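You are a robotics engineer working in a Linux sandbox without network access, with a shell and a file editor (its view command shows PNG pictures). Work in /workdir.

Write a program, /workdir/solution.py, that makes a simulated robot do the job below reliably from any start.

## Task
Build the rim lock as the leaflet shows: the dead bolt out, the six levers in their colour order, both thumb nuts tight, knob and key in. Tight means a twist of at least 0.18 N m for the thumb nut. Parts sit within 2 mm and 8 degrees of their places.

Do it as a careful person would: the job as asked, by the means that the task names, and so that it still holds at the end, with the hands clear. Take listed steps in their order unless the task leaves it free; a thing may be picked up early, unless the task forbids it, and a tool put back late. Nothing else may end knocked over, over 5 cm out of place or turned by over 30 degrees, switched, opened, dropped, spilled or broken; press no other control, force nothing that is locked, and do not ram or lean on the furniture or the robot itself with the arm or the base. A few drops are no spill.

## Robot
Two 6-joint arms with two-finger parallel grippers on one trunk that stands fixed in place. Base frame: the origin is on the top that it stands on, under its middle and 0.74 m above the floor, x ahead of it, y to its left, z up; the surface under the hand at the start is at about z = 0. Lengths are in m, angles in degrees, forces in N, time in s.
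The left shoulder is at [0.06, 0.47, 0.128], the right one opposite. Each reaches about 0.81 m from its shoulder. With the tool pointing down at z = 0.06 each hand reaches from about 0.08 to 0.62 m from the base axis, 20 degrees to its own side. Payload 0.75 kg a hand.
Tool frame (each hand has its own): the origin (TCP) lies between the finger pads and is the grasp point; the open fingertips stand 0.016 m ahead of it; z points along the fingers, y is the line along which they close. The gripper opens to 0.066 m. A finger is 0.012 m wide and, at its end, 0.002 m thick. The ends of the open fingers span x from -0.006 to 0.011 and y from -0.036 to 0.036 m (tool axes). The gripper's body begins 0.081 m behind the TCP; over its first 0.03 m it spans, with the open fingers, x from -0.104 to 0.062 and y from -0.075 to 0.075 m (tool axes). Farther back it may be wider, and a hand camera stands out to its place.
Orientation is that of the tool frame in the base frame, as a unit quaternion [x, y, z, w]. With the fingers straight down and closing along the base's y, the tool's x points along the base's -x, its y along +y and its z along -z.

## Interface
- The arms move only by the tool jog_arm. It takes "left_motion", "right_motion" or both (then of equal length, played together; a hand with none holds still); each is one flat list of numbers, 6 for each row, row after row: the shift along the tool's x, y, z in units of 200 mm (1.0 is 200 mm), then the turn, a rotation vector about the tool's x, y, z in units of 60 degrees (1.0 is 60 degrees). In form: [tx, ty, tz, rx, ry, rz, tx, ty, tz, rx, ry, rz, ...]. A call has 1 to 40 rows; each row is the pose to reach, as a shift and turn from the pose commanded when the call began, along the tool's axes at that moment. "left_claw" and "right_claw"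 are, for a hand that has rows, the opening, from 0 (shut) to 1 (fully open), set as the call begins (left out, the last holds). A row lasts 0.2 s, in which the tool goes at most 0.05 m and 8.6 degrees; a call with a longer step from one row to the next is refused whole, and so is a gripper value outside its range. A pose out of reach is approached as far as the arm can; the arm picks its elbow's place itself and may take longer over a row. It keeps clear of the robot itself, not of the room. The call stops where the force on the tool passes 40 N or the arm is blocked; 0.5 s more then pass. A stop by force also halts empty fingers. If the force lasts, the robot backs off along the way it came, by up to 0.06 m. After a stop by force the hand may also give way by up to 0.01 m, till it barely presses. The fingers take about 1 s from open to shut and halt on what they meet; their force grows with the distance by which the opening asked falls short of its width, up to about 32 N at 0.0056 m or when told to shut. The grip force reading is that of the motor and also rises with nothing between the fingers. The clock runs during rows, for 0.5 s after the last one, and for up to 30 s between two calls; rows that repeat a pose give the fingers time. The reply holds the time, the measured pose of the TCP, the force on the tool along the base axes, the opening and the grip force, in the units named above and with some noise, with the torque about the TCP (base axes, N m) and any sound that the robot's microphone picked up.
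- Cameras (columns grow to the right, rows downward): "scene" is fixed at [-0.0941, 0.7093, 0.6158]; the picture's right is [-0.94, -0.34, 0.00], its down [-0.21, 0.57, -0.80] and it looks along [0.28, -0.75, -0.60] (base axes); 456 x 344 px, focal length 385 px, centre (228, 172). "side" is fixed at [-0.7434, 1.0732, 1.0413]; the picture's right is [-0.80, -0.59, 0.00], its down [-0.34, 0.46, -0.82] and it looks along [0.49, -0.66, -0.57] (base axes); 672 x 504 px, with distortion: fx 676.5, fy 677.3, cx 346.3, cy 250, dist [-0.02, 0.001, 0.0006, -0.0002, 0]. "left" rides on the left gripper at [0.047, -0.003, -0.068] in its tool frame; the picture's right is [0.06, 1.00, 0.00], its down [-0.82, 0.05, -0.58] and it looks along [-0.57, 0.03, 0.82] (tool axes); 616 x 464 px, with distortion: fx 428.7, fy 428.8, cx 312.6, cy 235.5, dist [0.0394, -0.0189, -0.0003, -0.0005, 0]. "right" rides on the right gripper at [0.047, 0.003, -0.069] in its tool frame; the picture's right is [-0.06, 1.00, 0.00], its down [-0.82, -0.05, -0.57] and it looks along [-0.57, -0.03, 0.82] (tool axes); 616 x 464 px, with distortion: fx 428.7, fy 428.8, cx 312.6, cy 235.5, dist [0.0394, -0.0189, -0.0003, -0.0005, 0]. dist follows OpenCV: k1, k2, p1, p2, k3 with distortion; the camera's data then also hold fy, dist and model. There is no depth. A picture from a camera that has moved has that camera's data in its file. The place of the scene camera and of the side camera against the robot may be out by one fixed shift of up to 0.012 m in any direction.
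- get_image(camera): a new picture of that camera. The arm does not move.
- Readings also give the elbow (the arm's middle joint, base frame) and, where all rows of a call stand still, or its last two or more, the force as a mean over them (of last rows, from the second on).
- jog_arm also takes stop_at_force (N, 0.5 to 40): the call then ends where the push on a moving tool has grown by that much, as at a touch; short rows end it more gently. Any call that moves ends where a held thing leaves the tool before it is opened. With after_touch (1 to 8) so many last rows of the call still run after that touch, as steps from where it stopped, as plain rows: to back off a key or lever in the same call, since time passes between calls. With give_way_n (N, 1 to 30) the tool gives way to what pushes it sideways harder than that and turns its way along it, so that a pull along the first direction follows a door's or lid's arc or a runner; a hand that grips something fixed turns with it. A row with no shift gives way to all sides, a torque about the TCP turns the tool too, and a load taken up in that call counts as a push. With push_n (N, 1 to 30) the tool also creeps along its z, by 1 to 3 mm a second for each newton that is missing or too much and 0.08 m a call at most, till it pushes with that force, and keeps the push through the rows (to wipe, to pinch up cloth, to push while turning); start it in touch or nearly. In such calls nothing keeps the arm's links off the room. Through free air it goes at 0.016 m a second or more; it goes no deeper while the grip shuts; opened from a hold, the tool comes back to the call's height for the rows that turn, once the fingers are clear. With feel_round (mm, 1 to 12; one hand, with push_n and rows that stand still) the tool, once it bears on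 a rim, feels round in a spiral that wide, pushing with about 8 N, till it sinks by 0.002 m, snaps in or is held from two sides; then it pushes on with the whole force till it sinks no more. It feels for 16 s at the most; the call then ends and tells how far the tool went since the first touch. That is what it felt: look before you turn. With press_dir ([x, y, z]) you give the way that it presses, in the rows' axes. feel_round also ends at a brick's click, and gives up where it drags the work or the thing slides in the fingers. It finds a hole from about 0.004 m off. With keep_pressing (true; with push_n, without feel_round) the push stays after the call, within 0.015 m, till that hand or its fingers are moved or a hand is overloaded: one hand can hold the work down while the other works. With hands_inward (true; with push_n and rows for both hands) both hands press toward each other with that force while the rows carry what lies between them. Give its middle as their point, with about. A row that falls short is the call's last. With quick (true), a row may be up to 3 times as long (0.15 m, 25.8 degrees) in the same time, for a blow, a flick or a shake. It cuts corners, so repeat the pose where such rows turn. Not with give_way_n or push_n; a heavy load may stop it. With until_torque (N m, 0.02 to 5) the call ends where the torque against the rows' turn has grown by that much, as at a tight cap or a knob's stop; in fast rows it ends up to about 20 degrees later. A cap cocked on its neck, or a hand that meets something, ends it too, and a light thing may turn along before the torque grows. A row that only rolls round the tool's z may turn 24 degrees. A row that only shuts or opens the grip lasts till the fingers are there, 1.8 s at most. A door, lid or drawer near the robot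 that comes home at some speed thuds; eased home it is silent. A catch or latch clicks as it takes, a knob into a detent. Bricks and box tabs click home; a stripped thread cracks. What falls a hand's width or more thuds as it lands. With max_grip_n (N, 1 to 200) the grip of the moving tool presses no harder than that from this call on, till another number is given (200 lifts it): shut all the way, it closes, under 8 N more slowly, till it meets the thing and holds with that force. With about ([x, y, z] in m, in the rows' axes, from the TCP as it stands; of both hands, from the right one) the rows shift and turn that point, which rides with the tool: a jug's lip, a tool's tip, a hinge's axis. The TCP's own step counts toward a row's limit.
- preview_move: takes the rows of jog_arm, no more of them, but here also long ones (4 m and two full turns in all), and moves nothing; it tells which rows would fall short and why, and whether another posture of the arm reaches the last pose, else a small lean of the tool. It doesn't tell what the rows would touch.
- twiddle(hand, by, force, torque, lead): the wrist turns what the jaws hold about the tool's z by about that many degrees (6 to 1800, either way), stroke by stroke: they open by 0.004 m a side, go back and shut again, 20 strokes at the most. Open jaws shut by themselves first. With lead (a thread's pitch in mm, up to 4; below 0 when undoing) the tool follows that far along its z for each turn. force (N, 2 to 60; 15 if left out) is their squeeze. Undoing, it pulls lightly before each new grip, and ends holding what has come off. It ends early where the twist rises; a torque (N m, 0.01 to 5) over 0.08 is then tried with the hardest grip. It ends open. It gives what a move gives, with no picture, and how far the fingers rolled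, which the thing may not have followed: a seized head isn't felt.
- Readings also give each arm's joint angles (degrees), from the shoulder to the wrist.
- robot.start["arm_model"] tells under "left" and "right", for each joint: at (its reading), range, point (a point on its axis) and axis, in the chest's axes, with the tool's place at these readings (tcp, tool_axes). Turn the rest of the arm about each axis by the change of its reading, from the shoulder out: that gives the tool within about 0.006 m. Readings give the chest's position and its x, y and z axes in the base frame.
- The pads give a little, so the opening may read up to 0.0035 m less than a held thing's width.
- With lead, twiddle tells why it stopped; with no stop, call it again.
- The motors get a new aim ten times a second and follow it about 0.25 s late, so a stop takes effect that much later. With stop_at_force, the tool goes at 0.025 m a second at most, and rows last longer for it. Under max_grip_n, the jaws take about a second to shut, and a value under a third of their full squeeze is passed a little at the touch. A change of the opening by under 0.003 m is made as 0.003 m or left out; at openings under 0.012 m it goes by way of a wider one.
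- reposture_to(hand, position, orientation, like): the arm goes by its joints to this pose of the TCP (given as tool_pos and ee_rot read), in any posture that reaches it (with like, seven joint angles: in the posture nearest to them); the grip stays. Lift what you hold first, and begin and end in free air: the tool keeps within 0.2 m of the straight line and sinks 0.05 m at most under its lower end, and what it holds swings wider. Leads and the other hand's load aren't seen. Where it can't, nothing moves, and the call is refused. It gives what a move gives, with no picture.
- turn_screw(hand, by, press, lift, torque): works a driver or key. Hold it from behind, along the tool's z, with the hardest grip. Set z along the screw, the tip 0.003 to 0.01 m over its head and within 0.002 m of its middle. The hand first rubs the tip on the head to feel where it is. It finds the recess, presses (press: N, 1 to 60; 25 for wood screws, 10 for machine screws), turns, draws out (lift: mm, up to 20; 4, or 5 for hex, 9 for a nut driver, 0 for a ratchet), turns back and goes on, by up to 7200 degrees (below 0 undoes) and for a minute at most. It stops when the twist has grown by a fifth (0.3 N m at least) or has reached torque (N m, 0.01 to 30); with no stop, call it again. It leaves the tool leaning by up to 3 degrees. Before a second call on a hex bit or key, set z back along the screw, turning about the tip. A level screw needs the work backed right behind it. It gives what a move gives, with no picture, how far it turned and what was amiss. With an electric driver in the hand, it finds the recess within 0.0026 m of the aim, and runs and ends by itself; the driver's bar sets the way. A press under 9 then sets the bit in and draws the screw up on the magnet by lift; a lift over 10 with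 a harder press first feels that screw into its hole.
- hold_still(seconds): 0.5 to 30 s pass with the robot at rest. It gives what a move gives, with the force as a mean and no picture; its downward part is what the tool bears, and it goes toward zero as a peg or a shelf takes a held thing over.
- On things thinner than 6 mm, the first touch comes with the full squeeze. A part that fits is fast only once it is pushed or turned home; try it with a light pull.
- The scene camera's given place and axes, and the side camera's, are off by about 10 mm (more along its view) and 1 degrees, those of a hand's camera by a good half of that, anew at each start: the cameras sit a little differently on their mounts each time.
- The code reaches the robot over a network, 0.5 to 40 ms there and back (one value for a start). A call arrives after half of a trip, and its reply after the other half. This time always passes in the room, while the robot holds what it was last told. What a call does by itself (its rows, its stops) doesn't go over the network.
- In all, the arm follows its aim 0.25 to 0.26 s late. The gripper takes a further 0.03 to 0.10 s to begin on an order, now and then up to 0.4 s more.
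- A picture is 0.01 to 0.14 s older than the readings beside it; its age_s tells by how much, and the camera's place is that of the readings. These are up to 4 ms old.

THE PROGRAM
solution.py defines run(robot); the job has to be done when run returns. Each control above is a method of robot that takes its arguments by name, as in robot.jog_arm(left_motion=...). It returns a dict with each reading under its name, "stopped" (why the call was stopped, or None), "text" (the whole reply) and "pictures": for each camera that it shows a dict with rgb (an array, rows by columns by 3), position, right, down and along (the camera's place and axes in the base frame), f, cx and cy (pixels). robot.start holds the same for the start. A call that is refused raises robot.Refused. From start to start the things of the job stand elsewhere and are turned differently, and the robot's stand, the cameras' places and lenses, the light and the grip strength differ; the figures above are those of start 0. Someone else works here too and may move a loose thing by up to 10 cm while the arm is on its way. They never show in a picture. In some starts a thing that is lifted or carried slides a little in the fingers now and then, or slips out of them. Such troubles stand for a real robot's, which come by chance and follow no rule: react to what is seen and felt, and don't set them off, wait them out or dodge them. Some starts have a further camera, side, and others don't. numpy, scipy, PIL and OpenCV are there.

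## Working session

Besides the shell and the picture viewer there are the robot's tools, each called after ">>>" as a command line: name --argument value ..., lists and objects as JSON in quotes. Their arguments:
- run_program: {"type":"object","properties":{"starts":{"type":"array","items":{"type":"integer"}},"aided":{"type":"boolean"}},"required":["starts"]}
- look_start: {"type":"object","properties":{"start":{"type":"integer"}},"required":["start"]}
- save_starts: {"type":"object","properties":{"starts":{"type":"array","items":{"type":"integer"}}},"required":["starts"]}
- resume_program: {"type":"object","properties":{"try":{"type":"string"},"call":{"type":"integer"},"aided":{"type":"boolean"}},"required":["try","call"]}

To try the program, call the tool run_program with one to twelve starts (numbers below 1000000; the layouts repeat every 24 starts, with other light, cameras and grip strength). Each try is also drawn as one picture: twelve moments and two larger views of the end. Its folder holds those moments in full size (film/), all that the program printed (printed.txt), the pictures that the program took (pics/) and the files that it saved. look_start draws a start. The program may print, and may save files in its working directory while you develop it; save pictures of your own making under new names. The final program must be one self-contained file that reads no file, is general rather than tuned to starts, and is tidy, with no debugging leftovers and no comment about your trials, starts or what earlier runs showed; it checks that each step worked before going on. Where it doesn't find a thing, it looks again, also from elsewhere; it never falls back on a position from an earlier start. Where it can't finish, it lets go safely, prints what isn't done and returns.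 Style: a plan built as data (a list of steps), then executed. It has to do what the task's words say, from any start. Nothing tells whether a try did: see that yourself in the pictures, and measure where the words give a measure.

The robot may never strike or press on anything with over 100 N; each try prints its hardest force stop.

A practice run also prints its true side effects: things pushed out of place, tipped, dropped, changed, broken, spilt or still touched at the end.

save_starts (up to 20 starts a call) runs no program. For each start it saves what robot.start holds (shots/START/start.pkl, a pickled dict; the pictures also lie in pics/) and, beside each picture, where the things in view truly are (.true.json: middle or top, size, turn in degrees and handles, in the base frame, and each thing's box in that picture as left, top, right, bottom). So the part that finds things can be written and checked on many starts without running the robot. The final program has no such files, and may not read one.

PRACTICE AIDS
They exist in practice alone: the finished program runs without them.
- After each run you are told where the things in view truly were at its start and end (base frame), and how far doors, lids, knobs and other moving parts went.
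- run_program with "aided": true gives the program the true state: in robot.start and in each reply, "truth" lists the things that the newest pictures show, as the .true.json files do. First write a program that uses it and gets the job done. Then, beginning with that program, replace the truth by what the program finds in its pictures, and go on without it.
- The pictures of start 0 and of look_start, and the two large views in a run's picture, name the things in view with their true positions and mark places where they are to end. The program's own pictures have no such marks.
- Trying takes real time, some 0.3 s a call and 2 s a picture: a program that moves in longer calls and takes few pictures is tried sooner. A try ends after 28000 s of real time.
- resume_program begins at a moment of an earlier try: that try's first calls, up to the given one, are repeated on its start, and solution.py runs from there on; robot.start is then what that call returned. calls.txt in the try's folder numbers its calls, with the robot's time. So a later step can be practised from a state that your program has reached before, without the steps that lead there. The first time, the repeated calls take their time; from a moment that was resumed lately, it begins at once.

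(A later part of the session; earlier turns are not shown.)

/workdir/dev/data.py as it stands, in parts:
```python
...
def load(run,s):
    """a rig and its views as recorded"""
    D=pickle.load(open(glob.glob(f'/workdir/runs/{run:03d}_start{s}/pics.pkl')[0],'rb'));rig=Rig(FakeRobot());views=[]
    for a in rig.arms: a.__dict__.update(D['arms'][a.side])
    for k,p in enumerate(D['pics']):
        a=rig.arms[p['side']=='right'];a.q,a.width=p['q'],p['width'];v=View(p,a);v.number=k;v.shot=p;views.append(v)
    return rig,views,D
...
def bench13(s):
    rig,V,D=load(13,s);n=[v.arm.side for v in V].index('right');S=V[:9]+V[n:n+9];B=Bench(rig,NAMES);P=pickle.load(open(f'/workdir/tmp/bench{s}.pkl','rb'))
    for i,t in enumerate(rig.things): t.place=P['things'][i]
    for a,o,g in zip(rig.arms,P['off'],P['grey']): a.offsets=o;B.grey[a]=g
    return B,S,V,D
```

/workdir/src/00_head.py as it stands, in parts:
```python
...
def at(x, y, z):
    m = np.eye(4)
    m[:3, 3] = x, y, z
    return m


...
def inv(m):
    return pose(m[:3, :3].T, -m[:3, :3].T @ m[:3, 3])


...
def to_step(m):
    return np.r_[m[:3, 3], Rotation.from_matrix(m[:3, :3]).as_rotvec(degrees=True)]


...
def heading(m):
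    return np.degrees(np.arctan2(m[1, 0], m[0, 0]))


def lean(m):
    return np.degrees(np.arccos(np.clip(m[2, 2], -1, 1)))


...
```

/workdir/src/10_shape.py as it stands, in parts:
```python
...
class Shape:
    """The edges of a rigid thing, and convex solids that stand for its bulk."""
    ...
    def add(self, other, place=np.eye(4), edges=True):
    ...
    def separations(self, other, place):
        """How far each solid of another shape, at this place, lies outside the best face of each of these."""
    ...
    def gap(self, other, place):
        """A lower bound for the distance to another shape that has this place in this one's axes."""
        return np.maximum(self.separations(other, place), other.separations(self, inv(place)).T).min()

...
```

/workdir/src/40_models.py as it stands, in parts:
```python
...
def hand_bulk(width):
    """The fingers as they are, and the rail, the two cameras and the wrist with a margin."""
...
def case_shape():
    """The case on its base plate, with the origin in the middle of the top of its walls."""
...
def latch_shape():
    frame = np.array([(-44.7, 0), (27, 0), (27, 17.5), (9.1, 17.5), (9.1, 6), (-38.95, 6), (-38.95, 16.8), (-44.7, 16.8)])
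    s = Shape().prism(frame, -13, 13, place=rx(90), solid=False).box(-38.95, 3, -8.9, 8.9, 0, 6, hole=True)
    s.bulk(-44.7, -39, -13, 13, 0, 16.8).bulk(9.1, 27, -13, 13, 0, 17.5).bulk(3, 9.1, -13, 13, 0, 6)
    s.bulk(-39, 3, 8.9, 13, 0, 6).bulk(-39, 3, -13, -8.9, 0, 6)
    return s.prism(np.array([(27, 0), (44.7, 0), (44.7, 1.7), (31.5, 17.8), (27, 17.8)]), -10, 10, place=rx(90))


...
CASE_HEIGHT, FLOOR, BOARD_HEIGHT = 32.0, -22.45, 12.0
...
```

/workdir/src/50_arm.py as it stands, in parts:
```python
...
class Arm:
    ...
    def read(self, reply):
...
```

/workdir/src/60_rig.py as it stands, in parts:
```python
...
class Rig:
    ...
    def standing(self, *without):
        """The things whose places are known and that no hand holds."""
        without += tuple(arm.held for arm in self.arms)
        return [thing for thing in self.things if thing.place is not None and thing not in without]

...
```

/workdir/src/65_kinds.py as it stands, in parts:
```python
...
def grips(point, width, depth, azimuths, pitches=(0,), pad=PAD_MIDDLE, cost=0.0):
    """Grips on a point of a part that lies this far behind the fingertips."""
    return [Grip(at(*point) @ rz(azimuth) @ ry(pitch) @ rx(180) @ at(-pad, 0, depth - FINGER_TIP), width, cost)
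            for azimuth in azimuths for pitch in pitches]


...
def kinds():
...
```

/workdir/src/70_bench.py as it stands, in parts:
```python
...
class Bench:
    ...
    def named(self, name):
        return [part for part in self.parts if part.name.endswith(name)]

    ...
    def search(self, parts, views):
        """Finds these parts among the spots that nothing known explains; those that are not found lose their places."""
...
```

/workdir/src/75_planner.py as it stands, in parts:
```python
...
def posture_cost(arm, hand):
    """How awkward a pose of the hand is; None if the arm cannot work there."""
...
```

```bash
cd /workdir && cat src/80_fitter.py src/90_plan.py dev/rec.py dev/x_survey.py dev/lib.py dev/data.py tmp/t8.py
```

```text
# ---------------------------------------------------------------- handling parts

ARM_DOUBT = spread(0.8, 0.8, 0.8, 0.25, 0.25, 0.25)  # of a calibrated camera's place


def note(*words):
    pass


class Fitter:
    """Takes parts up and fits them, looking before and after each step."""

    def __init__(self, rig, bench):
        self.rig, self.bench = rig, bench

    def in_sight(self, view, *without):
        """What may hide a thing in this view, the part in the hand included."""
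        arm, blockers = view.arm, view.blockers(self.rig.standing(*without))
        if arm.held and arm.held not in without:
            blockers.append((arm.held.shape, inv(arm.camera) @ arm.in_hand, 1.5))
        return blockers

    def look_at_case(self, arm):
        """A picture, with the hand's place set right by the case in it."""
        view, case = self.rig.picture(arm), self.bench.case
        place, _, fit = view.observe(case.shape, case.place, ARM_DOUBT, self.in_sight(view, case))
        note("case", fit.score, fit.count, to_step(inv(case.place) @ place))
        if fit.score > 0.3:
            arm.fix = view.fix = case.place @ inv(place) @ view.fix
        return view

    def look_at_part(self, view, part, doubt):
        """Refines the place of a part that lies somewhere; tells how well it matched."""
        place, cov, fit = view.observe(part.shape, part.place, part.cov + doubt, self.in_sight(view, part))
        note(part.name, fit.score, fit.count, to_step(inv(part.place) @ place))
        if fit.score > 0.35:
            part.place, part.cov = place, cov
        return fit.score

    def look_in_hand(self, view):
        arm, part = view.arm, view.arm.held
        axes = carry(inv(arm.in_hand) @ at(PAD_MIDDLE, 0, FINGER_TIP - 3))
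        cov = part.cov + axes @ spread(1, 0.3, 0.8, 1, 3, 1) @ axes.T
        place, part.cov, fit = view.observe(part.shape, arm.hand @ arm.in_hand, cov, view.blockers([]))
        note("in hand", fit.score, fit.count, to_step(at(-PAD_MIDDLE, 0, 3 - FINGER_TIP) @ inv(arm.hand) @ place @ inv(arm.in_hand) @ at(PAD_MIDDLE, 0, FINGER_TIP - 3)))
        arm.in_hand = inv(arm.hand) @ place
        return fit.score

    def take(self, part, move):
        arm, grip = move.arm, move.grip
        turned = inv(part.place) @ move.take.place
        arm.take_aim()
        self.rig.travel(arm, move.take.place @ grip.place @ at(0, 0, -HOVER), move.take.opening)
        if self.look_at_part(self.rig.picture(arm), part, ARM_DOUBT) < 0.35:
            raise Snag(f"the {part.name} is not where it was")
        goal, tips = part.place @ turned @ grip.place, at(PAD_MIDDLE, 0, FINGER_TIP)
        arm.glide(goal @ at(0, 0, -14))
        arm.settle(goal @ at(0, 0, -14) @ tips, tips, (2, 1.3, 4, 2, 2, 2), goes=3)
        arm.glide(goal @ at(0, 0, -2.5))
        arm.settle(goal @ tips, tips, (1.3, 1.5, 0.7, 1.5, 2, 1.5))
        note("before grip", arm.miss(goal @ tips, tips))
        arm.work_fingers(0)
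        note("after grip", arm.miss(goal @ tips, tips), arm.width)
        if not -4.5 < arm.width - grip.width < 2:
            arm.work_fingers(move.take.opening)
            arm.glide(goal @ at(0, 0, -HOVER))
            raise Snag(f"the fingers did not close on the {part.name} as they should")
        arm.held, arm.in_hand = part, inv(arm.hand) @ part.place @ turned
        off = (inv(grip.place) @ inv(arm.in_hand))[1, 3]
        arm.in_hand, part.cov = at(0, off, 0) @ arm.in_hand, spread(.3, .3, .3, .5, .5, .5)
        arm.doubt_sag(0.2)
        arm.glide(raised(arm.hand, 30), pace=0.2)
        note("lifted", arm.width, arm.force)

    def lower(self, arm, goal, tip, start, end, play):
        """Feels a frame on the hand down onto a goal, from one height to another; tells how high it stays."""
        height, stalls = -arm.miss(goal, tip)[2], 0
        while height > end + 0.7 and stalls < 4:
            stride = 3.0 if height > start - 4 or stalls else 6.0
            arm.nudge(raised(goal, max(end - 0.5 - stalls, height - stride)), tip, (*play[:2], 0.5, 1, 1, play[2]), free=False)
            if stalls:
                arm.stir(tip, (0.8 + 0.6 * stalls) * np.array([1, 1, play[2]]))
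            last, height = height, -arm.miss(goal, tip)[2]
            note("  lower", stalls, arm.miss(goal, tip), arm.force)
            stalls = 0 if last - height > 1 else stalls + 1
        return height

    def fit(self, step, part, move):
        arm, grip = move.arm, move.grip
        base = self.bench.case if step.on == "case" else self.bench.named(step.on)[0]
        seat = inv(base.place) @ move.leave.place
        self.rig.travel(arm, raised(base.place @ seat, step.entry + 10) @ inv(arm.in_hand))
        for _ in range(4):
            view = self.look_at_case(arm)
            if base is not self.bench.case:
                self.look_at_part(view, base, spread(.5, .3, .05, .05, .05, .2))
            self.look_in_hand(view)
            target = base.place @ seat
            goal = at(*apply(base.place @ step.seat, step.lead)) @ rz(heading(self.bench.case.place))
            tip = arm.in_hand @ inv(target) @ goal
            arm.settle(raised(goal, step.entry + 3.5), tip, (0.8, 0.8, 1.5, 1.5, 1.5, step.play[2]))
            note("over", arm.miss(goal, tip))
            height = self.lower(arm, goal, tip, step.entry, move.leave.drop, step.play)
            if height < move.leave.drop + step.enough:
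                break
            arm.glide(raised(goal, step.entry + 8) @ inv(tip))
        else:
            raise Snag(f"the {part.name} does not go in")
        arm.work_fingers(move.leave.opening)
        part.place, part.cov, arm.held = base.place @ step.seat, spread(.8, .8, .5, 1, 1, 2), None
        arm.doubt_sag(0.2)
        arm.glide(arm.hand @ at(0, 0, -HOVER - 5))
        self.look_at_part(self.look_at_case(arm), part, 0)


# ---------------------------------------------------------------- the plan

class Fit_:
    """A part goes down onto its seat, which is given in the axes of the thing that it sits on."""

    def __init__(self, name, on, seat, entry, lead=(0, 0, 0), play=(0.5, 0.5, 1.5), drop=3, enough=2.5):
        self.name, self.on, self.seat, self.entry = name, on, seat, entry
        self.lead, self.play, self.drop, self.enough = lead, play, drop, enough


LEVER_ORDER = "red", "white", "blue", "black", "green", "purple"
PLAN = [
    Fit_("dead bolt", "case", at(15.87, -6, FLOOR), 22.45, lead=(44, 0, 0), play=(0.6, 0.4, 0.7)),
    *[Fit_(colour + " lever", "dead bolt", at(STUMP - 47.9, 0, 3 + 2.5 * k), 19.45 - 2.5 * k, lead=(47.9, 0, 0), play=(0.4, 0.8, 0.8))
      for k, colour in enumerate(LEVER_ORDER)],
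    Fit_("key bush", "case", at(*KEY_PIN, FLOOR), 18.4, play=(0.5, 0.5, 5), drop=9),
    Fit_("packing washer", "case", at(*PIVOT, FLOOR + 18), 4.5, play=(0.8, 0.8, 5)),
    Fit_("latch", "case", at(30.4, 28, FLOOR), 22.45, lead=(30, 0, 0), play=(0.6, 0.4, 0.7), drop=9),
    Fit_("latch spring", "case", at(-31.3, 28, -10.4), 5.7, play=(0.6, 0.5, 2)),
    Fit_("follower", "case", at(*FOLLOWER_HOLE, FLOOR), 16.8, play=(0.4, 0.4, 2)),
    Fit_("cover", "case", at(0, 0, 0), 12, lead=(0, -33, 0), play=(0.5, 0.5, 0.4)),
    *[Fit_("thumb nut", "case", at(*stud, COVER_THICKNESS), 9.5, play=(0.5, 0.5, 5)) for stud in STUDS],
    Fit_("key", "cover", at(*KEY_PIN, -14), 16.5, play=(0.4, 0.4, 1)),
    Fit_("knob", "follower", at(0, 0, 2.65), 34.8, play=(0.4, 0.4, 2)),
]
# ---- dev recorder
import pickle,time
LOGF=open('log.txt','w',buffering=1)
np.set_printoptions(precision=2,suppress=True,linewidth=220)
def log(*a): print(*a,file=LOGF)
SHOTS=[];T0=time.time()
def _picture(self,arm):
    r=self.robot.get_image(camera=arm.side);shot=r['pictures'][arm.side];v=View(shot,arm);v.number=len(SHOTS)
    SHOTS.append(dict(shot,side=arm.side,q=arm.q.copy(),width=arm.width,truth=r.get('truth'),other=self.other(arm).q.copy(),Y=arm.camera,fix=arm.fix,offsets=arm.offsets.copy()))
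    return v
Rig.picture=_picture
def dump(rig,**more):
    pickle.dump(dict(pics=SHOTS,arms={a.side:dict(offsets=a.offsets,camera=a.camera,camera_cov=a.camera_cov) for a in rig.arms},**more),open('pics.pkl','wb'))
SURVEY=[((170,20),90,-12,310),((170,0),0,5,290),((170,0),190,0,300),((340,130),150,-10,320),((370,380),120,-20,330),((260,330),160,-20,330),((220,230),80,-15,320),((40,150),30,-20,330),((70,290),-20,-22,330)]
def run(robot):
    rig=Rig(robot);case=Thing('case',case_shape());sightings=[]
    def sight(view,fit):
        ih=view.arm.camera@fit.place;sightings.append((view.arm,view.q,case,ih,with_slack(fit.info,ih)));calibrate(rig.arms,[case],sightings)
    try:
        for arm in rig.arms:
            rig.find_camera(arm,View(robot.start['pictures'][arm.side],arm));arm.take_aim();log(arm.side,arm.camera_cov is not None)
        for arm in rig.arms: rig.park(arm)
        for arm in rig.arms:
            sg=np.sign(SHOULDER[arm.side][1]);seen=False;rig.cruise=170
            for k,((x,y),az,pitch,d) in enumerate(SURVEY):
                view=rig.look((x,y*sg,0),d,[arm],[az*sg],[pitch])
                if view is None: log('skip',k);continue
                rig.find_camera(arm,view)
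                if k<3:
                    bl=view.blockers(rig.standing(case))
                    if not seen: fit=view.hunt(case.shape,[at(170,0,32)@rz(a) for a in range(0,360,6)],80,2.5,spread(10,10,10,4,4,4),bl)
                    else: fit=view.locate(case.shape,case.place,spread(8,8,8,3,3,3),bl)
                    M=view.camera@fit.place;log(arm.side,k,round(fit.score,2),to_step(M),round(time.time()-T0))
                    if fit.score>.45:
                        if case.place is None: case.place=at(*M[:2,3],32)@rz(heading(M))
                        seen=True;sight(view,fit)
            rig.cruise=110
            for az,pitch,d in((90,10,220),(150,0,230),(30,-10,230),(-30,0,250),(-80,-10,240),(130,-25,200),(60,-20,190)):
                view=rig.look(case.place[:3,3]-[0,0,12],d,[arm],[az*sg],[pitch])
                if view is None: log('skip',az);continue
                rig.find_camera(arm,view)
                fit=view.locate(case.shape,case.place,spread(5,5,5,3,3,3),view.blockers(rig.standing(case)))
                log(arm.side,az,round(fit.score,2),to_step(inv(case.place)@view.camera@fit.place),round(time.time()-T0))
                if fit.score>.45: sight(view,fit)
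        for arm in rig.arms: rig.park(arm)
    finally:
        dump(rig,case=case.place);log('cpu',time.process_time(),'real',time.time()-T0)
import glob,pickle,json,sys,os
for _f in sorted(glob.glob('/workdir/src/[0-9]*.py')):
    exec(compile(open(_f).read(),_f,'exec'))
sys.path.insert(0,'/workdir/tmp')
from mont import mont
np.set_printoptions(precision=2,suppress=True,linewidth=220)
def overlay(pic,items,scale=2,crop=None,gain=None,blockers=()):
    im=pic.rgb[:,:,::-1]
    if gain is None: gain=min(3,235/np.percentile(im,98))
    im=np.clip(im*gain,0,255).astype(np.uint8)
    im=cv2.resize(im,None,fx=scale,fy=scale,interpolation=cv2.INTER_CUBIC)
    allp=[]
    for k,(sh,M) in enumerate(items):
        i,a=pic.visible(sh,M,blockers)
        if not len(i): continue
        _,px,_=pic.outline(sh,M,i,a); allp.append(px)
        for u in px: cv2.circle(im,tuple(np.round(((u+.5)*scale-.5)*16).astype(int)),12,[(0,0,255),(0,255,0),(255,0,255),(255,255,0)][k%4],-1,cv2.LINE_AA,4)
    if crop=='auto' and allp:
        a=np.vstack(allp); crop=(max(0,a[:,0].min()-15),max(0,a[:,1].min()-15),a[:,0].max()+15,a[:,1].max()+15)
    if crop is not None and crop!='auto':
        x0,y0,x1,y1=[int(c*scale) for c in crop]; im=im[y0:y1,x0:x1]
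    return im
def fitmont(ims,cols,w,h,labels=None):
    out=[]
    for i in ims:
        s=min(w/i.shape[1],h/i.shape[0]); out.append(cv2.resize(i,None,fx=s,fy=s,interpolation=cv2.INTER_AREA if s<1 else cv2.INTER_CUBIC))
    return mont(out,cols,1,labels)
def learn(make,par,views,fixed=(),widths=(4,3,2,1.4,1,1,.8,.8),sig=3.,posecov=None,verbose=True):
    """views: list of [pic, place, blockers]; refines shape parameters and poses together"""
    par=dict(par);p0=dict(par);names=[k for k in par if k not in fixed]
    for width in widths:
        sh=make(par); alt=[make({**par,k:par[k]+.01}) for k in names]
        n=len(names);H=np.eye(n)/sig**2;g=np.array([(p0[k]-par[k])/sig**2 for k in names]);back=[];sc=[]
        for v in views:
            pic,M,bl=v[:3]
            i,a=pic.visible(sh,M,bl)
            if len(i)<8: back.append(None);sc.append(0);continue
            X,px,nr=pic.outline(sh,M,i,a)
            off,sure=pic.edges_near(px,nr,2.5*width+1)
            W=sure/(1+(off/width)**2)**2;b=W.argmax(1);r=np.arange(len(i));w=W[r,b]/(0.25+0.03*np.bincount(i)[i]);o=off[r,b]
            sc.append(np.mean(sure[r,b]*np.exp(-.5*(o/.9)**2)))
            J=pic.rates(M,X,nr)
            S=np.stack([np.sum((pic.project(apply(M,s.points(i,a)))-px)*nr,1)/.01 for s in alt],1) if n else np.zeros((len(i),0))
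            A=J.T@(J*w[:,None])+np.linalg.inv(spread(5,5,5,3,3,3) if posecov is None else posecov);B=J.T@(S*w[:,None]);Ai=np.linalg.inv(A);c=J.T@(w*o)
            H+=S.T@(S*w[:,None])-B.T@Ai@B;g+=S.T@(w*o)-B.T@Ai@c;back.append((Ai,B,c))
        d=np.linalg.solve(H,g) if n else np.zeros(0)
        for k,x in zip(names,d): par[k]+=x
        for v,bk in zip(views,back):
            if bk: v[1]=v[1]@from_step(bk[0]@(bk[2]-bk[1]@d))
    if verbose:
        sd=np.sqrt(np.diag(np.linalg.inv(H))) if n else []
        print(' '.join(f'{k}={par[k]:.2f}'+(f'(±{s:.1f})' if s>.15 else '') for k,s in zip(names,sd)));print('scores',np.round(sc,2))
    return par
def pnp(pic,X,u):
    K=np.array([[pic.focal[0],0,pic.centre[0]],[0,pic.focal[1],pic.centre[1]],[0,0,1]])
    ok,r,t=cv2.solvePnP(np.array(X,float),np.array(u,float),K,np.array([0.0394,-0.0189,-0.0003,-0.0005,0]),flags=cv2.SOLVEPNP_SQPNP)
    return pose(cv2.Rodrigues(r)[0],t.ravel())
def backproject(pic,M,u,z):
    Mi=inv(M);d=pic.rays(u)@Mi[:3,:3].T;e=Mi[:3,3]
    return e+d*((z-e[2])/d[...,2])[...,None]
def rectify(pic,M,x0,x1,y0,y1,z,res=8,grid=10,gain=None):
    xs=np.arange(x0,x1,1/res);ys=np.arange(y1,y0,-1/res)
    G=np.stack([*np.meshgrid(xs,ys),np.full((len(ys),len(xs)),z)],-1)
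    u=pic.project(apply(M,G)).astype(np.float32)
    im=cv2.remap(pic.rgb,u[...,0],u[...,1],cv2.INTER_CUBIC)[:,:,::-1]
    if gain is None: gain=min(3,235/np.percentile(im,98))
    im=np.ascontiguousarray(np.clip(im*gain,0,255).astype(np.uint8))
    if grid:
        for x in range(int(np.ceil(x0/grid))*grid,int(x1)+1,grid):
            cv2.putText(im,str(x),(int((x-x0)*res)-8,12),0,.4,(0,255,255),1)
            for y in range(int(np.ceil(y0/grid))*grid,int(y1)+1,grid): cv2.drawMarker(im,(int((x-x0)*res),int((y1-y)*res)),(0,0,255),cv2.MARKER_CROSS,5)
        for y in range(int(np.ceil(y0/grid))*grid,int(y1)+1,grid): cv2.putText(im,str(y),(0,int((y1-y)*res)+4),0,.4,(0,255,255),1)
    return im
def plot(series,w=900,h=330,title='',ylim=None,xlim=None):
    """series: (x,y,colour,radius or 0 for line)"""
    im=np.full((h,w,3),255,np.uint8)
    X=np.concatenate([s[0] for s in series]);Y=np.concatenate([s[1] for s in series])
    x0,x1=xlim or (X.min(),X.max());y0,y1=ylim or (Y.min(),Y.max())
    P=lambda x,y:(int(40+(x-x0)/(x1-x0+1e-9)*(w-50)),int(h-20-(y-y0)/(y1-y0+1e-9)*(h-35)))
    for lo,hi,ax in((y0,y1,1),(x0,x1,0)):
        st=10**np.floor(np.log10((hi-lo)/4+1e-9));st*=5 if (hi-lo)/st>20 else 2 if (hi-lo)/st>10 else 1
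        for v in np.arange(np.ceil(lo/st)*st,hi,st):
            a,b=(P(x0,v),P(x1,v)) if ax else (P(v,y0),P(v,y1));cv2.line(im,a,b,(220,220,220));cv2.putText(im,f'{v:.3g}' if abs(v)>1e-9 else '0',(0,a[1]+4) if ax else (a[0]-8,h-4),0,.4,(0,0,0))
    for x,y,c,r in series:
        p=[P(a,b) for a,b in zip(x,y)]
        if np.isscalar(r) and r==0:
            for a,b in zip(p,p[1:]): cv2.line(im,a,b,c,1,cv2.LINE_AA)
        else:
            for a,rr in zip(p,np.broadcast_to(r,len(p))): cv2.circle(im,a,int(rr),c,-1,cv2.LINE_AA)
    cv2.putText(im,title,(45,12),0,.5,(0,0,0));return im
exec(open('/workdir/dev/lib.py').read())
_D={}
def run11(s):
    if s not in _D: _D[s]=pickle.load(open(f'/workdir/runs/011_start{s}/pics.pkl','rb'))
    return _D[s]
def raw(p,gain=None):
    im=p['rgb'][:,:,::-1].astype(float)
    if gain is None: gain=min(3,235/np.percentile(im,99))
    return np.clip(im*gain,0,255).astype(np.uint8)
def crop(p,c,half,scale=3,gain=None):
    pic=Picture(p);u=pic.project(apply(inv(p['cam']),np.array(c,float)))
    h=half*pic.focal[0]/np.linalg.norm(p['cam'][:3,3]-c)
    s=scale
    M=np.array([[s/(2*h),0,-(u[0]-h)*s/(2*h)],[0,s/(2*h),-(u[1]-h)*s/(2*h)]])
    im=cv2.warpAffine(p['rgb'][:,:,::-1].copy(),M,(s,s),flags=cv2.INTER_CUBIC).astype(float)
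    if gain is None: gain=min(3,235/np.percentile(im,99))
    return np.clip(im*gain,0,255).astype(np.uint8)
def truth(s):
    T={}
    for p in run11(s)['pics']:
        for t in p['truth'] or []:
            L=T.setdefault(t['name'],[]);c=np.array(t['centre'])*1000
            if all(np.linalg.norm(c-o['c'])>8 for o in L): L.append(dict(t,c=c))
    return T
def aimed(p,T):
    L=T[p['tag']];cam=p['cam']
    return min(L,key=lambda t:np.linalg.norm(t['c']-cam[:3,3]))
def views_of(s,idx,place,shape,extra=(),reach=24,cov=spread(3,3,3,1.5,1.5,1.5)):
    V=[]
    for i in idx:
        p=run11(s)['pics'][i];pic=Picture(p);bl=[(fingers_bulk(p['width']),inv(p['Y']),1.5)]+[(sh,inv(p['cam'])@M,m) for sh,M,m in extra]
        M=inv(p['cam'])@place
        c=[pic.fit(shape,m,cov,bl,reach=8) for _,m in pic.slide(shape,M,reach,bl,3)]
        if not c: continue
        f=max(c,key=lambda f:f.score);V.append([pic,f.place,bl,p])
    return V
def show(V,sh,name='tmp/a.png',cols=4,w=450,h=330):
    cv2.imwrite(name,fitmont([overlay(v[0],[(sh,v[1])],4,'auto',blockers=v[2]) for v in V],cols,w,h))
def worlds(V,ref):
    for v in V: print(to_step(inv(ref)@v[3]['cam']@v[1]).round(1))
def learn_world(make,par,sets,fixed=(),widths=(5,4,3,2,1.4,1,1,.8,.8),sig=3.,level=.3,reach=24,extra=()):
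    """sets: (start, indices, world place); one pose per set, small corrections per view"""
    par=dict(par);p0=dict(par);names=[k for k in par if k not in fixed];n=len(names)
    W=[M.copy() for _,_,M in sets];V=[]
    for k,(s,idx,M) in enumerate(sets):
        for v in views_of(s,idx,M,make(par),reach=reach,extra=extra,cov=spread(2,2,2,1,1,1)):
            V.append(v+[k,v[3]['cam']])
    cs=np.array([.4,.4,.4,.15,.15,.15])
    for width in widths:
        sh=make(par);alt=[make({**par,k:par[k]+.01}) for k in names]
        N=n+6*len(W)+6*len(V);H=np.zeros((N,N));g=np.zeros(N);sc=[]
        H[:n,:n]=np.eye(n)/sig**2;g[:n]=[(p0[k]-par[k])/sig**2 for k in names]
        for k,M in enumerate(W):
            w=np.array([20,20,20,level,level,10.])**-2 if lean(sets[k][2])%180<1 or lean(sets[k][2])>179 else np.array([20,20,20,10,10,10.])**-2
            a=n+6*k;H[a:a+6,a:a+6]+=np.diag(w);g[a:a+6]-=w*to_step(inv(sets[k][2])@M)
        for j,v in enumerate(V):
            pic,M,bl,p,k,cam=v
            i,a=pic.visible(sh,M,bl);b0=n+6*len(W)+6*j
            e=to_step(inv(W[k])@cam@M);A=np.zeros((6,N));A[:,b0:b0+6]=np.eye(6);A[:,n+6*k:n+6*k+6]=-np.eye(6)
            C=carry(inv(M));I=np.linalg.inv(C@np.diag(cs**2)@C.T);H+=A.T@I@A;g-=A.T@I@e
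            if len(i)<8: sc.append(0);continue
            X,px,nr=pic.outline(sh,M,i,a);off,sure=pic.edges_near(px,nr,2.5*width+1)
            Wt=sure/(1+(off/width)**2)**2;b=Wt.argmax(1);r=np.arange(len(i));w=Wt[r,b]/(0.25+0.03*np.bincount(i)[i]);o=off[r,b]
            sc.append(np.mean(sure[r,b]*np.exp(-.5*(o/.9)**2)))
            J=np.zeros((len(i),N));J[:,b0:b0+6]=pic.rates(M,X,nr)
            for c,s in enumerate(alt): J[:,c]=np.sum((pic.project(apply(M,s.points(i,a)))-px)*nr,1)/.01
            H+=J.T@(J*w[:,None]);g+=J.T@(w*o)
        d=np.linalg.solve(H,g)
        for k,x in zip(names,d): par[k]+=x
        for k in range(len(W)): W[k]=W[k]@from_step(d[n+6*k:n+6*k+6])
        for j,v in enumerate(V): v[1]=v[1]@from_step(d[n+6*len(W)+6*j:][:6])
    sd=np.sqrt(np.diag(np.linalg.inv(H)))
    print(' '.join(f'{k}={par[k]:.2f}'+(f'(±{s:.1f})' if s>.15 else '') for k,s in zip(names,sd)));print('scores',np.round(sc,2))
    for M,(s,_,M0) in zip(W,sets): print(' set',s,(M[:3,3]-M0[:3,3]).round(1),to_step(inv(M0)@M)[3:].round(1))
    return par,V,W
class FakeRobot:
    class Refused(Exception): pass
    def __init__(s,start=0): s.start=pickle.load(open(f'/workdir/shots/{start}/start.pkl','rb'))
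def load(run,s):
    """a rig and its views as recorded"""
    D=pickle.load(open(glob.glob(f'/workdir/runs/{run:03d}_start{s}/pics.pkl')[0],'rb'));rig=Rig(FakeRobot());views=[]
    for a in rig.arms: a.__dict__.update(D['arms'][a.side])
    for k,p in enumerate(D['pics']):
        a=rig.arms[p['side']=='right'];a.q,a.width=p['q'],p['width'];v=View(p,a);v.number=k;v.shot=p;views.append(v)
    return rig,views,D
def truth_of(D):
    T={}
    for p in D['pics']:
        for t in p['truth'] or []:
            L=T.setdefault(t['name'],[]);c=np.array(t['centre'])*1000
            if all(np.linalg.norm(c-o['c'])>8 for o in L): L.append(dict(t,c=c))
    return T
NAMES=['dead bolt']+[c+' lever' for c in LEVER_TINTS]+['key bush','packing washer','latch','latch spring','follower','cover','thumb nut','thumb nut','key','knob']
TRUE={'thumb nut':'thumb nut','key bush':'key bush','follower':'knob follower','knob':'door knob'}
def bench13(s):
    rig,V,D=load(13,s);n=[v.arm.side for v in V].index('right');S=V[:9]+V[n:n+9];B=Bench(rig,NAMES);P=pickle.load(open(f'/workdir/tmp/bench{s}.pkl','rb'))
    for i,t in enumerate(rig.things): t.place=P['things'][i]
    for a,o,g in zip(rig.arms,P['off'],P['grey']): a.offsets=o;B.grey[a]=g
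    return B,S,V,D
exec(open('/workdir/dev/data.py').read())
import time
for s in map(int,sys.argv[1:]):
    B,S,V,D=bench13(s);B.search([p for p in B.parts if p.place is None],V);print('start',s)
    for step in PLAN:
        part=next(p for p in B.named(step.name) if not p.fitted and p.name==step.name);base=B.case if step.on=='case' else B.named(step.on)[0];t=time.time()
        if part.place is not None:
            m=Planner(B.rig,part).plan([(0,base.place@step.seat@tw) for tw in part.kind.twins],step.drop)
            if m:
                H1=m.take.place@m.grip.place;H2=inv(B.case.place)@m.leave.place@m.grip.place
                print(f'  {step.name:15s} {m.arm.side[0]} cost {m.cost:.1f} take {m.take.cost:.1f} open +{m.take.opening-m.grip.width:.0f} tilt {180-lean(H1):.0f} | leave {m.leave.cost:.1f} +{m.leave.opening-m.grip.width:.0f} drop {m.leave.drop} tilt {180-lean(H2):.0f} az {heading(H2):.0f} at {H2[:2,3].round()} {time.time()-t:.1f}s')
            else: print('  ',step.name,'NONE',round(lean(part.place)),f'{time.time()-t:.1f}s')
        part.place=base.place@step.seat;part.fitted=True
```

```bash
cd /workdir && ls; ls runs | head -80; ls tmp | head -100; ls start0/pics; cat runs/013_start6/calls.txt | head -20
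```

```text
dev
pics
runs
shots
solution.py
src
start0
tmp
003_start0
004_start0
005_start0
006_start0
007_start0
007_start1
008_start0
009_start0
010_start0
010_start101
010_start202
010_start303
011_start0
011_start12
011_start13
011_start20
011_start8
012_start1
013_start1
013_start12
013_start13
013_start16
013_start17
013_start19
013_start20
013_start22
013_start23
013_start4
013_start6
013_start9
X0.pkl
a.png
b.png
ba0.py
bench12.pkl
bench13.pkl
bench16.pkl
bench17.pkl
bench19.pkl
bench20.pkl
bench22.pkl
bench23.pkl
bench6.pkl
c1.py
c2.py
c3.py
c4.py
c5.py
c6.py
c7.py
c8.py
c9.py
case0.pkl
case1.pkl
cov.py
f1.py
f2.py
f3.py
fing.pkl
k1.py
k2.py
k3.py
kin5.pkl
m0.png
m1.png
m1.py
m10.py
m11.py
m2.py
m3.py
m4.py
m5.py
m6.py
m7.py
m8.py
m9.py
mk_case.py
mont.py
o1.txt
o2.txt
r1.py
s1.py
s2.py
s3.py
t1.py
t2.py
t3.py
t4.py
t5.py
t6.py
t7.py
t8.py
v11.py
000_left.json
000_left.png
000_right.json
000_right.png
000_scene.json
000_scene.png
000_side.json
000_side.png
1 1.7 s reposture_to
2 3.4 s reposture_to
3 5.7 s jog_arm
4 8.4 s jog_arm
5 12.2 s jog_arm
6 12.2 s get_image
7 16.4 s jog_arm
8 16.4 s get_image
9 21.2 s jog_arm
10 23.3 s jog_arm
11 23.3 s get_image
12 26.3 s jog_arm
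13 26.3 s get_image
14 28.9 s jog_arm
15 28.9 s get_image
16 31.2 s jog_arm
17 31.2 s get_image
18 34.8 s jog_arm
19 34.8 s get_image
20 37.6 s jog_arm
```

View /workdir/start0/pics/000_scene.png

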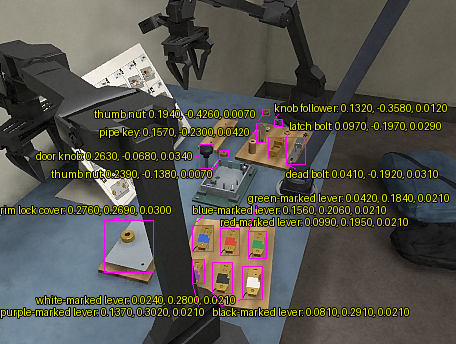

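```bash
cd /workdir && cat > tmp/t9.py <<'EOF'
exec(open('/workdir/dev/data.py').read())
K=kinds();case=case_shape()
room=Shape().add(case);owners=['case']*len(case.corners)
def put(n,M):
    global room
    r=Shape().add(room).add(K[n].shape,M);owners.extend([n]*len(K[n].shape.corners));room=r
P={}
for st in PLAN:
    base=np.eye(4) if st.on=='case' else P[st.on]
    M=base@st.seat;k=K[st.name]
    if st.name in('key bush','latch','latch spring','follower','cover','packing washer','key','dead bolt','red lever'):
        res=[]
        for g in k.grips:
            if abs(180-lean(g.place))>25: continue
            for tw in k.twins:
                H=M@tw@g.place
                if lean(H)<150: continue
                for m in (2,):
                    S=np.maximum(room.separations(hand_bulk(g.width+2*m),H),hand_bulk(g.width+2*m).separations(room,inv(H)).T)
                    i,j=np.unravel_index(S.argmin(),S.shape)
                    res.append((round(S.min(),1),round(heading(H)),round(180-lean(H)),owners[i],int(i),int(j)))
        print(st.name,len(k.grips),sorted(res,reverse=True)[:5])
    put(st.name,M);P[st.name]=M
EOF
python3 tmp/t9.py
```

```text
dead bolt 2 [(np.float64(0.7), 180, 0, 'case', 9, 10), (np.float64(0.7), 0, 0, 'case', 9, 3)]
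red lever 4 [(np.float64(1.7), 180, 0, 'case', 6, 7), (np.float64(1.7), 180, 0, 'case', 6, 7), (np.float64(1.7), 0, 0, 'case', 6, 7), (np.float64(1.7), 0, 0, 'case', 6, 7)]
key bush 30 [(np.float64(1.1), 90, 0, 'case', 2, 3), (np.float64(1.1), -90, 0, 'purple lever', 30, 2), (np.float64(0.2), 90, 12, 'purple lever', 30, 3), (np.float64(0.0), -90, 12, 'case', 2, 3), (np.float64(-2.0), -90, 12, 'purple lever', 30, 10)]
packing washer 1 [(np.float64(1.0), 0, 0, 'purple lever', 30, 0), (np.float64(0.8), 180, 0, 'purple lever', 30, 0), (np.float64(-0.7), 165, 0, 'purple lever', 30, 0), (np.float64(-0.7), 150, 0, 'purple lever', 30, 0), (np.float64(-0.7), 135, 0, 'purple lever', 30, 0)]
latch 2 [(np.float64(-3.0), 180, 0, 'case', 1, 0), (np.float64(-3.0), 0, 0, 'case', 1, 7)]
latch spring 1 [(np.float64(1.3), 180, 0, 'case', 1, 2), (np.float64(1.3), 0, 0, 'case', 1, 9)]
follower 478 [(np.float64(3.7), 90, 0, 'latch', 34, 7), (np.float64(3.7), -90, 0, 'latch', 34, 0), (np.float64(2.9), 105, 24, 'latch', 34, 7), (np.float64(2.9), -75, 24, 'latch', 34, 0), (np.float64(2.6), 90, 12, 'latch', 34, 8)]
cover 2 [(np.float64(5.5), 180, 0, 'case', 1, 0), (np.float64(5.5), 0, 0, 'case', 1, 7)]
key 4 [(np.float64(26.5), 90, 0, 'cover', 44, 0), (np.float64(26.5), -90, 0, 'cover', 44, 0), (np.float64(25.4), 90, 15, 'cover', 44, 7), (np.float64(25.4), -90, 15, 'cover', 44, 7)]
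```

```bash
cd /workdir && cat > tmp/t10.py <<'EOF'
exec(open('/workdir/dev/data.py').read())
s=int(sys.argv[1]);B,S,V,D=bench13(s);B.search([p for p in B.parts if p.place is None],V)
for step in PLAN:
    part=next(p for p in B.named(step.name) if not p.fitted and p.name==step.name);base=B.case if step.on=='case' else B.named(step.on)[0]
    if step.name in sys.argv[2:]:
        print(step.name,to_step(part.place))
        for what,places in(('take',[part.place@tw for tw in part.kind.twins]),('leave',[base.place@step.seat@tw for tw in part.kind.twins])):
            res=[]
            for arm in B.rig.arms:
                own=[t.name for t in B.rig.standing(part) for c in t.shape.corners]+['other']*30;room=B.rig.room(arm,part)
                for g in part.kind.grips:
                    for M in places:
                        H=M@g.place
                        if lean(H)<150: continue
                        c=posture_cost(arm,H);hb=hand_bulk(g.width+4)
                        S=np.maximum(room.separations(hb,H),hb.separations(room,inv(H)).T);i,j=np.unravel_index(S.argmin(),S.shape)
                        res.append((float(round(S.min(),1)),arm.side,round(heading(H)),round(180-lean(H)),c if c is None else float(round(c,1)),own[i],int(i),int(j)))
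            print(what);[print('   ',r) for r in sorted(res,key=lambda r:-r[0])[:6]]
    part.place=base.place@step.seat;part.fitted=True
EOF
python3 tmp/t10.py 13 'key bush' & python3 tmp/t10.py 16 'latch spring' follower cover > tmp/o1.txt; wait; cat tmp/o1.txt
```

```text
key bush [ -31.73 -252.25   -3.12   -3.03   -1.22    0.36]
take
    (-1.0, 'left', 105, 3, None, 'stand', 0, 7)
    (-1.0, 'left', 120, 3, None, 'stand', 0, 0)
    (-1.0, 'left', -75, 3, None, 'stand', 0, 0)
    (-1.0, 'left', -60, 3, None, 'stand', 0, 7)
    (-1.0, 'right', 105, 3, None, 'stand', 0, 7)
    (-1.0, 'right', 120, 3, 1.3, 'stand', 0, 0)
leave
    (1.1, 'left', 0, 0, 0.3, 'case', 14, 3)
    (1.1, 'left', 180, 0, 0.2, 'purple lever', 56, 2)
    (1.1, 'right', 0, 0, 0.3, 'case', 14, 3)
    (1.1, 'right', 180, 0, 0.2, 'purple lever', 56, 2)
    (0.6, 'left', 0, 0, 0.3, 'case', 14, 3)
    (0.6, 'right', 0, 0, 0.3, 'case', 14, 3)
latch spring [235.61 297.2   16.5    0.     0.    89.91]
take
    (2.5, 'left', 90, 0, 0.1, 'parts board', 30, 0)
    (2.5, 'left', -90, 0, 0.3, 'parts board', 30, 0)
    (-21.3, 'right', 90, 0, None, 'other', 92, 16)
    (-21.3, 'right', -90, 0, None, 'other', 92, 16)
leave
    (-10.4, 'left', 91, 0, 0.0, 'stand', 3, 14)
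    (-10.4, 'right', 91, 0, None, 'stand', 3, 14)
    (-13.0, 'left', -89, 0, None, 'stand', 3, 14)
    (-13.0, 'right', -89, 0, 0.0, 'stand', 3, 14)
follower [ 33.7  355.89   0.18  -2.07  -4.91 177.55]
take
    (11.5, 'left', 73, 27, 0.8, 'stand', 4, 7)
    (11.5, 'right', 73, 27, None, 'stand', 4, 7)
    (11.3, 'left', 88, 27, 0.8, 'stand', 4, 0)
    (11.3, 'right', 88, 27, None, 'stand', 4, 0)
    (10.8, 'left', 73, 15, 0.3, 'stand', 4, 7)
    (10.8, 'right', 73, 15, None, 'stand', 4, 7)
leave
    (3.0, 'left', -179, 0, 0.2, 'stand', 2, 15)
    (3.0, 'right', -179, 0, 0.2, 'stand', 2, 15)
    (2.9, 'left', -164, 24, 0.8, 'latch', 60, 7)
    (2.9, 'left', 16, 24, 0.9, 'latch', 60, 0)
    (2.9, 'right', -164, 24, 0.8, 'latch', 60, 7)
    (2.9, 'right', 16, 24, 0.9, 'latch', 60, 0)
cover [  20.8  -249.92   22.      0.      0.     80.72]
take
    (15.5, 'left', 81, 0, None, 'cover block', 38, 7)
    (15.5, 'left', -99, 0, None, 'cover block', 38, 7)
    (15.5, 'right', 81, 0, 0.5, 'cover block', 38, 7)
    (15.5, 'right', -99, 0, 0.1, 'cover block', 38, 7)
leave
    (-7.9, 'left', -89, 0, None, 'stand', 3, 14)
    (-7.9, 'right', -89, 0, 0.0, 'stand', 3, 14)
    (-10.4, 'left', 91, 0, 0.0, 'stand', 3, 14)
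    (-10.4, 'right', 91, 0, None, 'stand', 3, 14)
```

```bash
cd /workdir && cat > tmp/t11.py <<'EOF'
exec(open('/workdir/dev/data.py').read())
case=case_shape();M=at(30.4,28,FLOOR)
for az in(0,180):
  for pitch in(-24,-12,0,12,24,36):
    for z in (5,8):
      row=[]
      for x in(35,36,37,38,39,40):
        g=grips((x,0,z),20,3,[az],[pitch])[0]
        row.append(float(round(case.gap(hand_bulk(26),M@g.place),1)))
      print(az,pitch,z,row,round(latch_shape().gap(hand_bulk(22),g.place),1))
EOF
python3 tmp/t11.py; python3 - <<'EOF'
import json
for t in json.load(open('/workdir/shots/0/pics/000_scene.true.json')): print(t)
EOF
ls /workdir/shots/0 /workdir/shots/0/pics
```

```text
0 -24 5 [-8.7, -8.7, -8.7, -8.7, -7.8, -7.6] -1.1
0 -24 8 [-8.7, -8.7, -8.7, -8.7, -7.8, -6.8] -1.1
0 -12 5 [-8.7, -8.7, -7.9, -6.9, -6.3, -6.5] -0.4
0 -12 8 [-8.7, -8.7, -7.9, -6.9, -5.9, -4.9] 0.3
0 0 5 [-7.4, -6.4, -5.4, -4.4, -4.4, -3.8] 1.0
0 0 8 [-7.4, -6.4, -5.4, -4.4, -3.4, -2.4] 1.0
0 12 5 [-4.5, -3.5, -2.8, -1.8, -0.8, 0.2] 1.0
0 12 8 [-4.4, -3.4, -2.4, -1.4, -0.4, 0.6] 1.0
0 24 5 [-2.4, -1.4, -0.4, 0.6, 1.6, 2.6] 1.0
0 24 8 [-2.4, -1.4, -0.4, 0.6, 1.6, 2.6] 1.0
0 36 5 [-2.5, -1.5, -0.5, 0.5, 1.5, 2.5] 1.0
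0 36 8 [-2.5, -1.5, -0.5, 0.5, 1.5, 2.5] 1.0
180 -24 5 [-2.4, -1.4, -0.4, 0.6, 1.6, 2.6] 1.0
180 -24 8 [-2.4, -1.4, -0.4, 0.6, 1.6, 2.6] 1.0
180 -12 5 [-2.2, -1.2, -0.2, 0.8, 1.8, 2.8] 1.0
180 -12 8 [-2.2, -1.2, -0.2, 0.8, 1.8, 2.8] 1.0
180 0 5 [-4.9, -4.5, -3.7, -2.7, -1.7, -0.7] 1.0
180 0 8 [-4.9, -3.9, -2.9, -1.9, -1.1, -0.1] 1.0
180 12 5 [-7.4, -6.4, -5.8, -6.0, -5.6, -4.7] 1.0
180 12 8 [-7.4, -6.4, -5.4, -4.4, -3.4, -3.4] 1.0
180 24 5 [-8.7, -8.4, -7.4, -6.8, -7.2, -7.6] -0.4
180 24 8 [-8.7, -8.4, -7.4, -6.4, -5.4, -4.9] -0.4
180 36 5 [-8.7, -8.7, -8.7, -7.9, -7.3, -7.9] -1.1
180 36 8 [-8.7, -8.7, -8.7, -7.9, -6.9, -5.9] -1.1
time_s
things
/workdir/shots/0:
pics
start.pkl

/workdir/shots/0/pics:
000_left.json
000_left.png
000_left.true.json
000_right.json
000_right.png
000_right.true.json
000_scene.json
000_scene.png
000_scene.true.json
000_side.json
000_side.png
000_side.true.json
```

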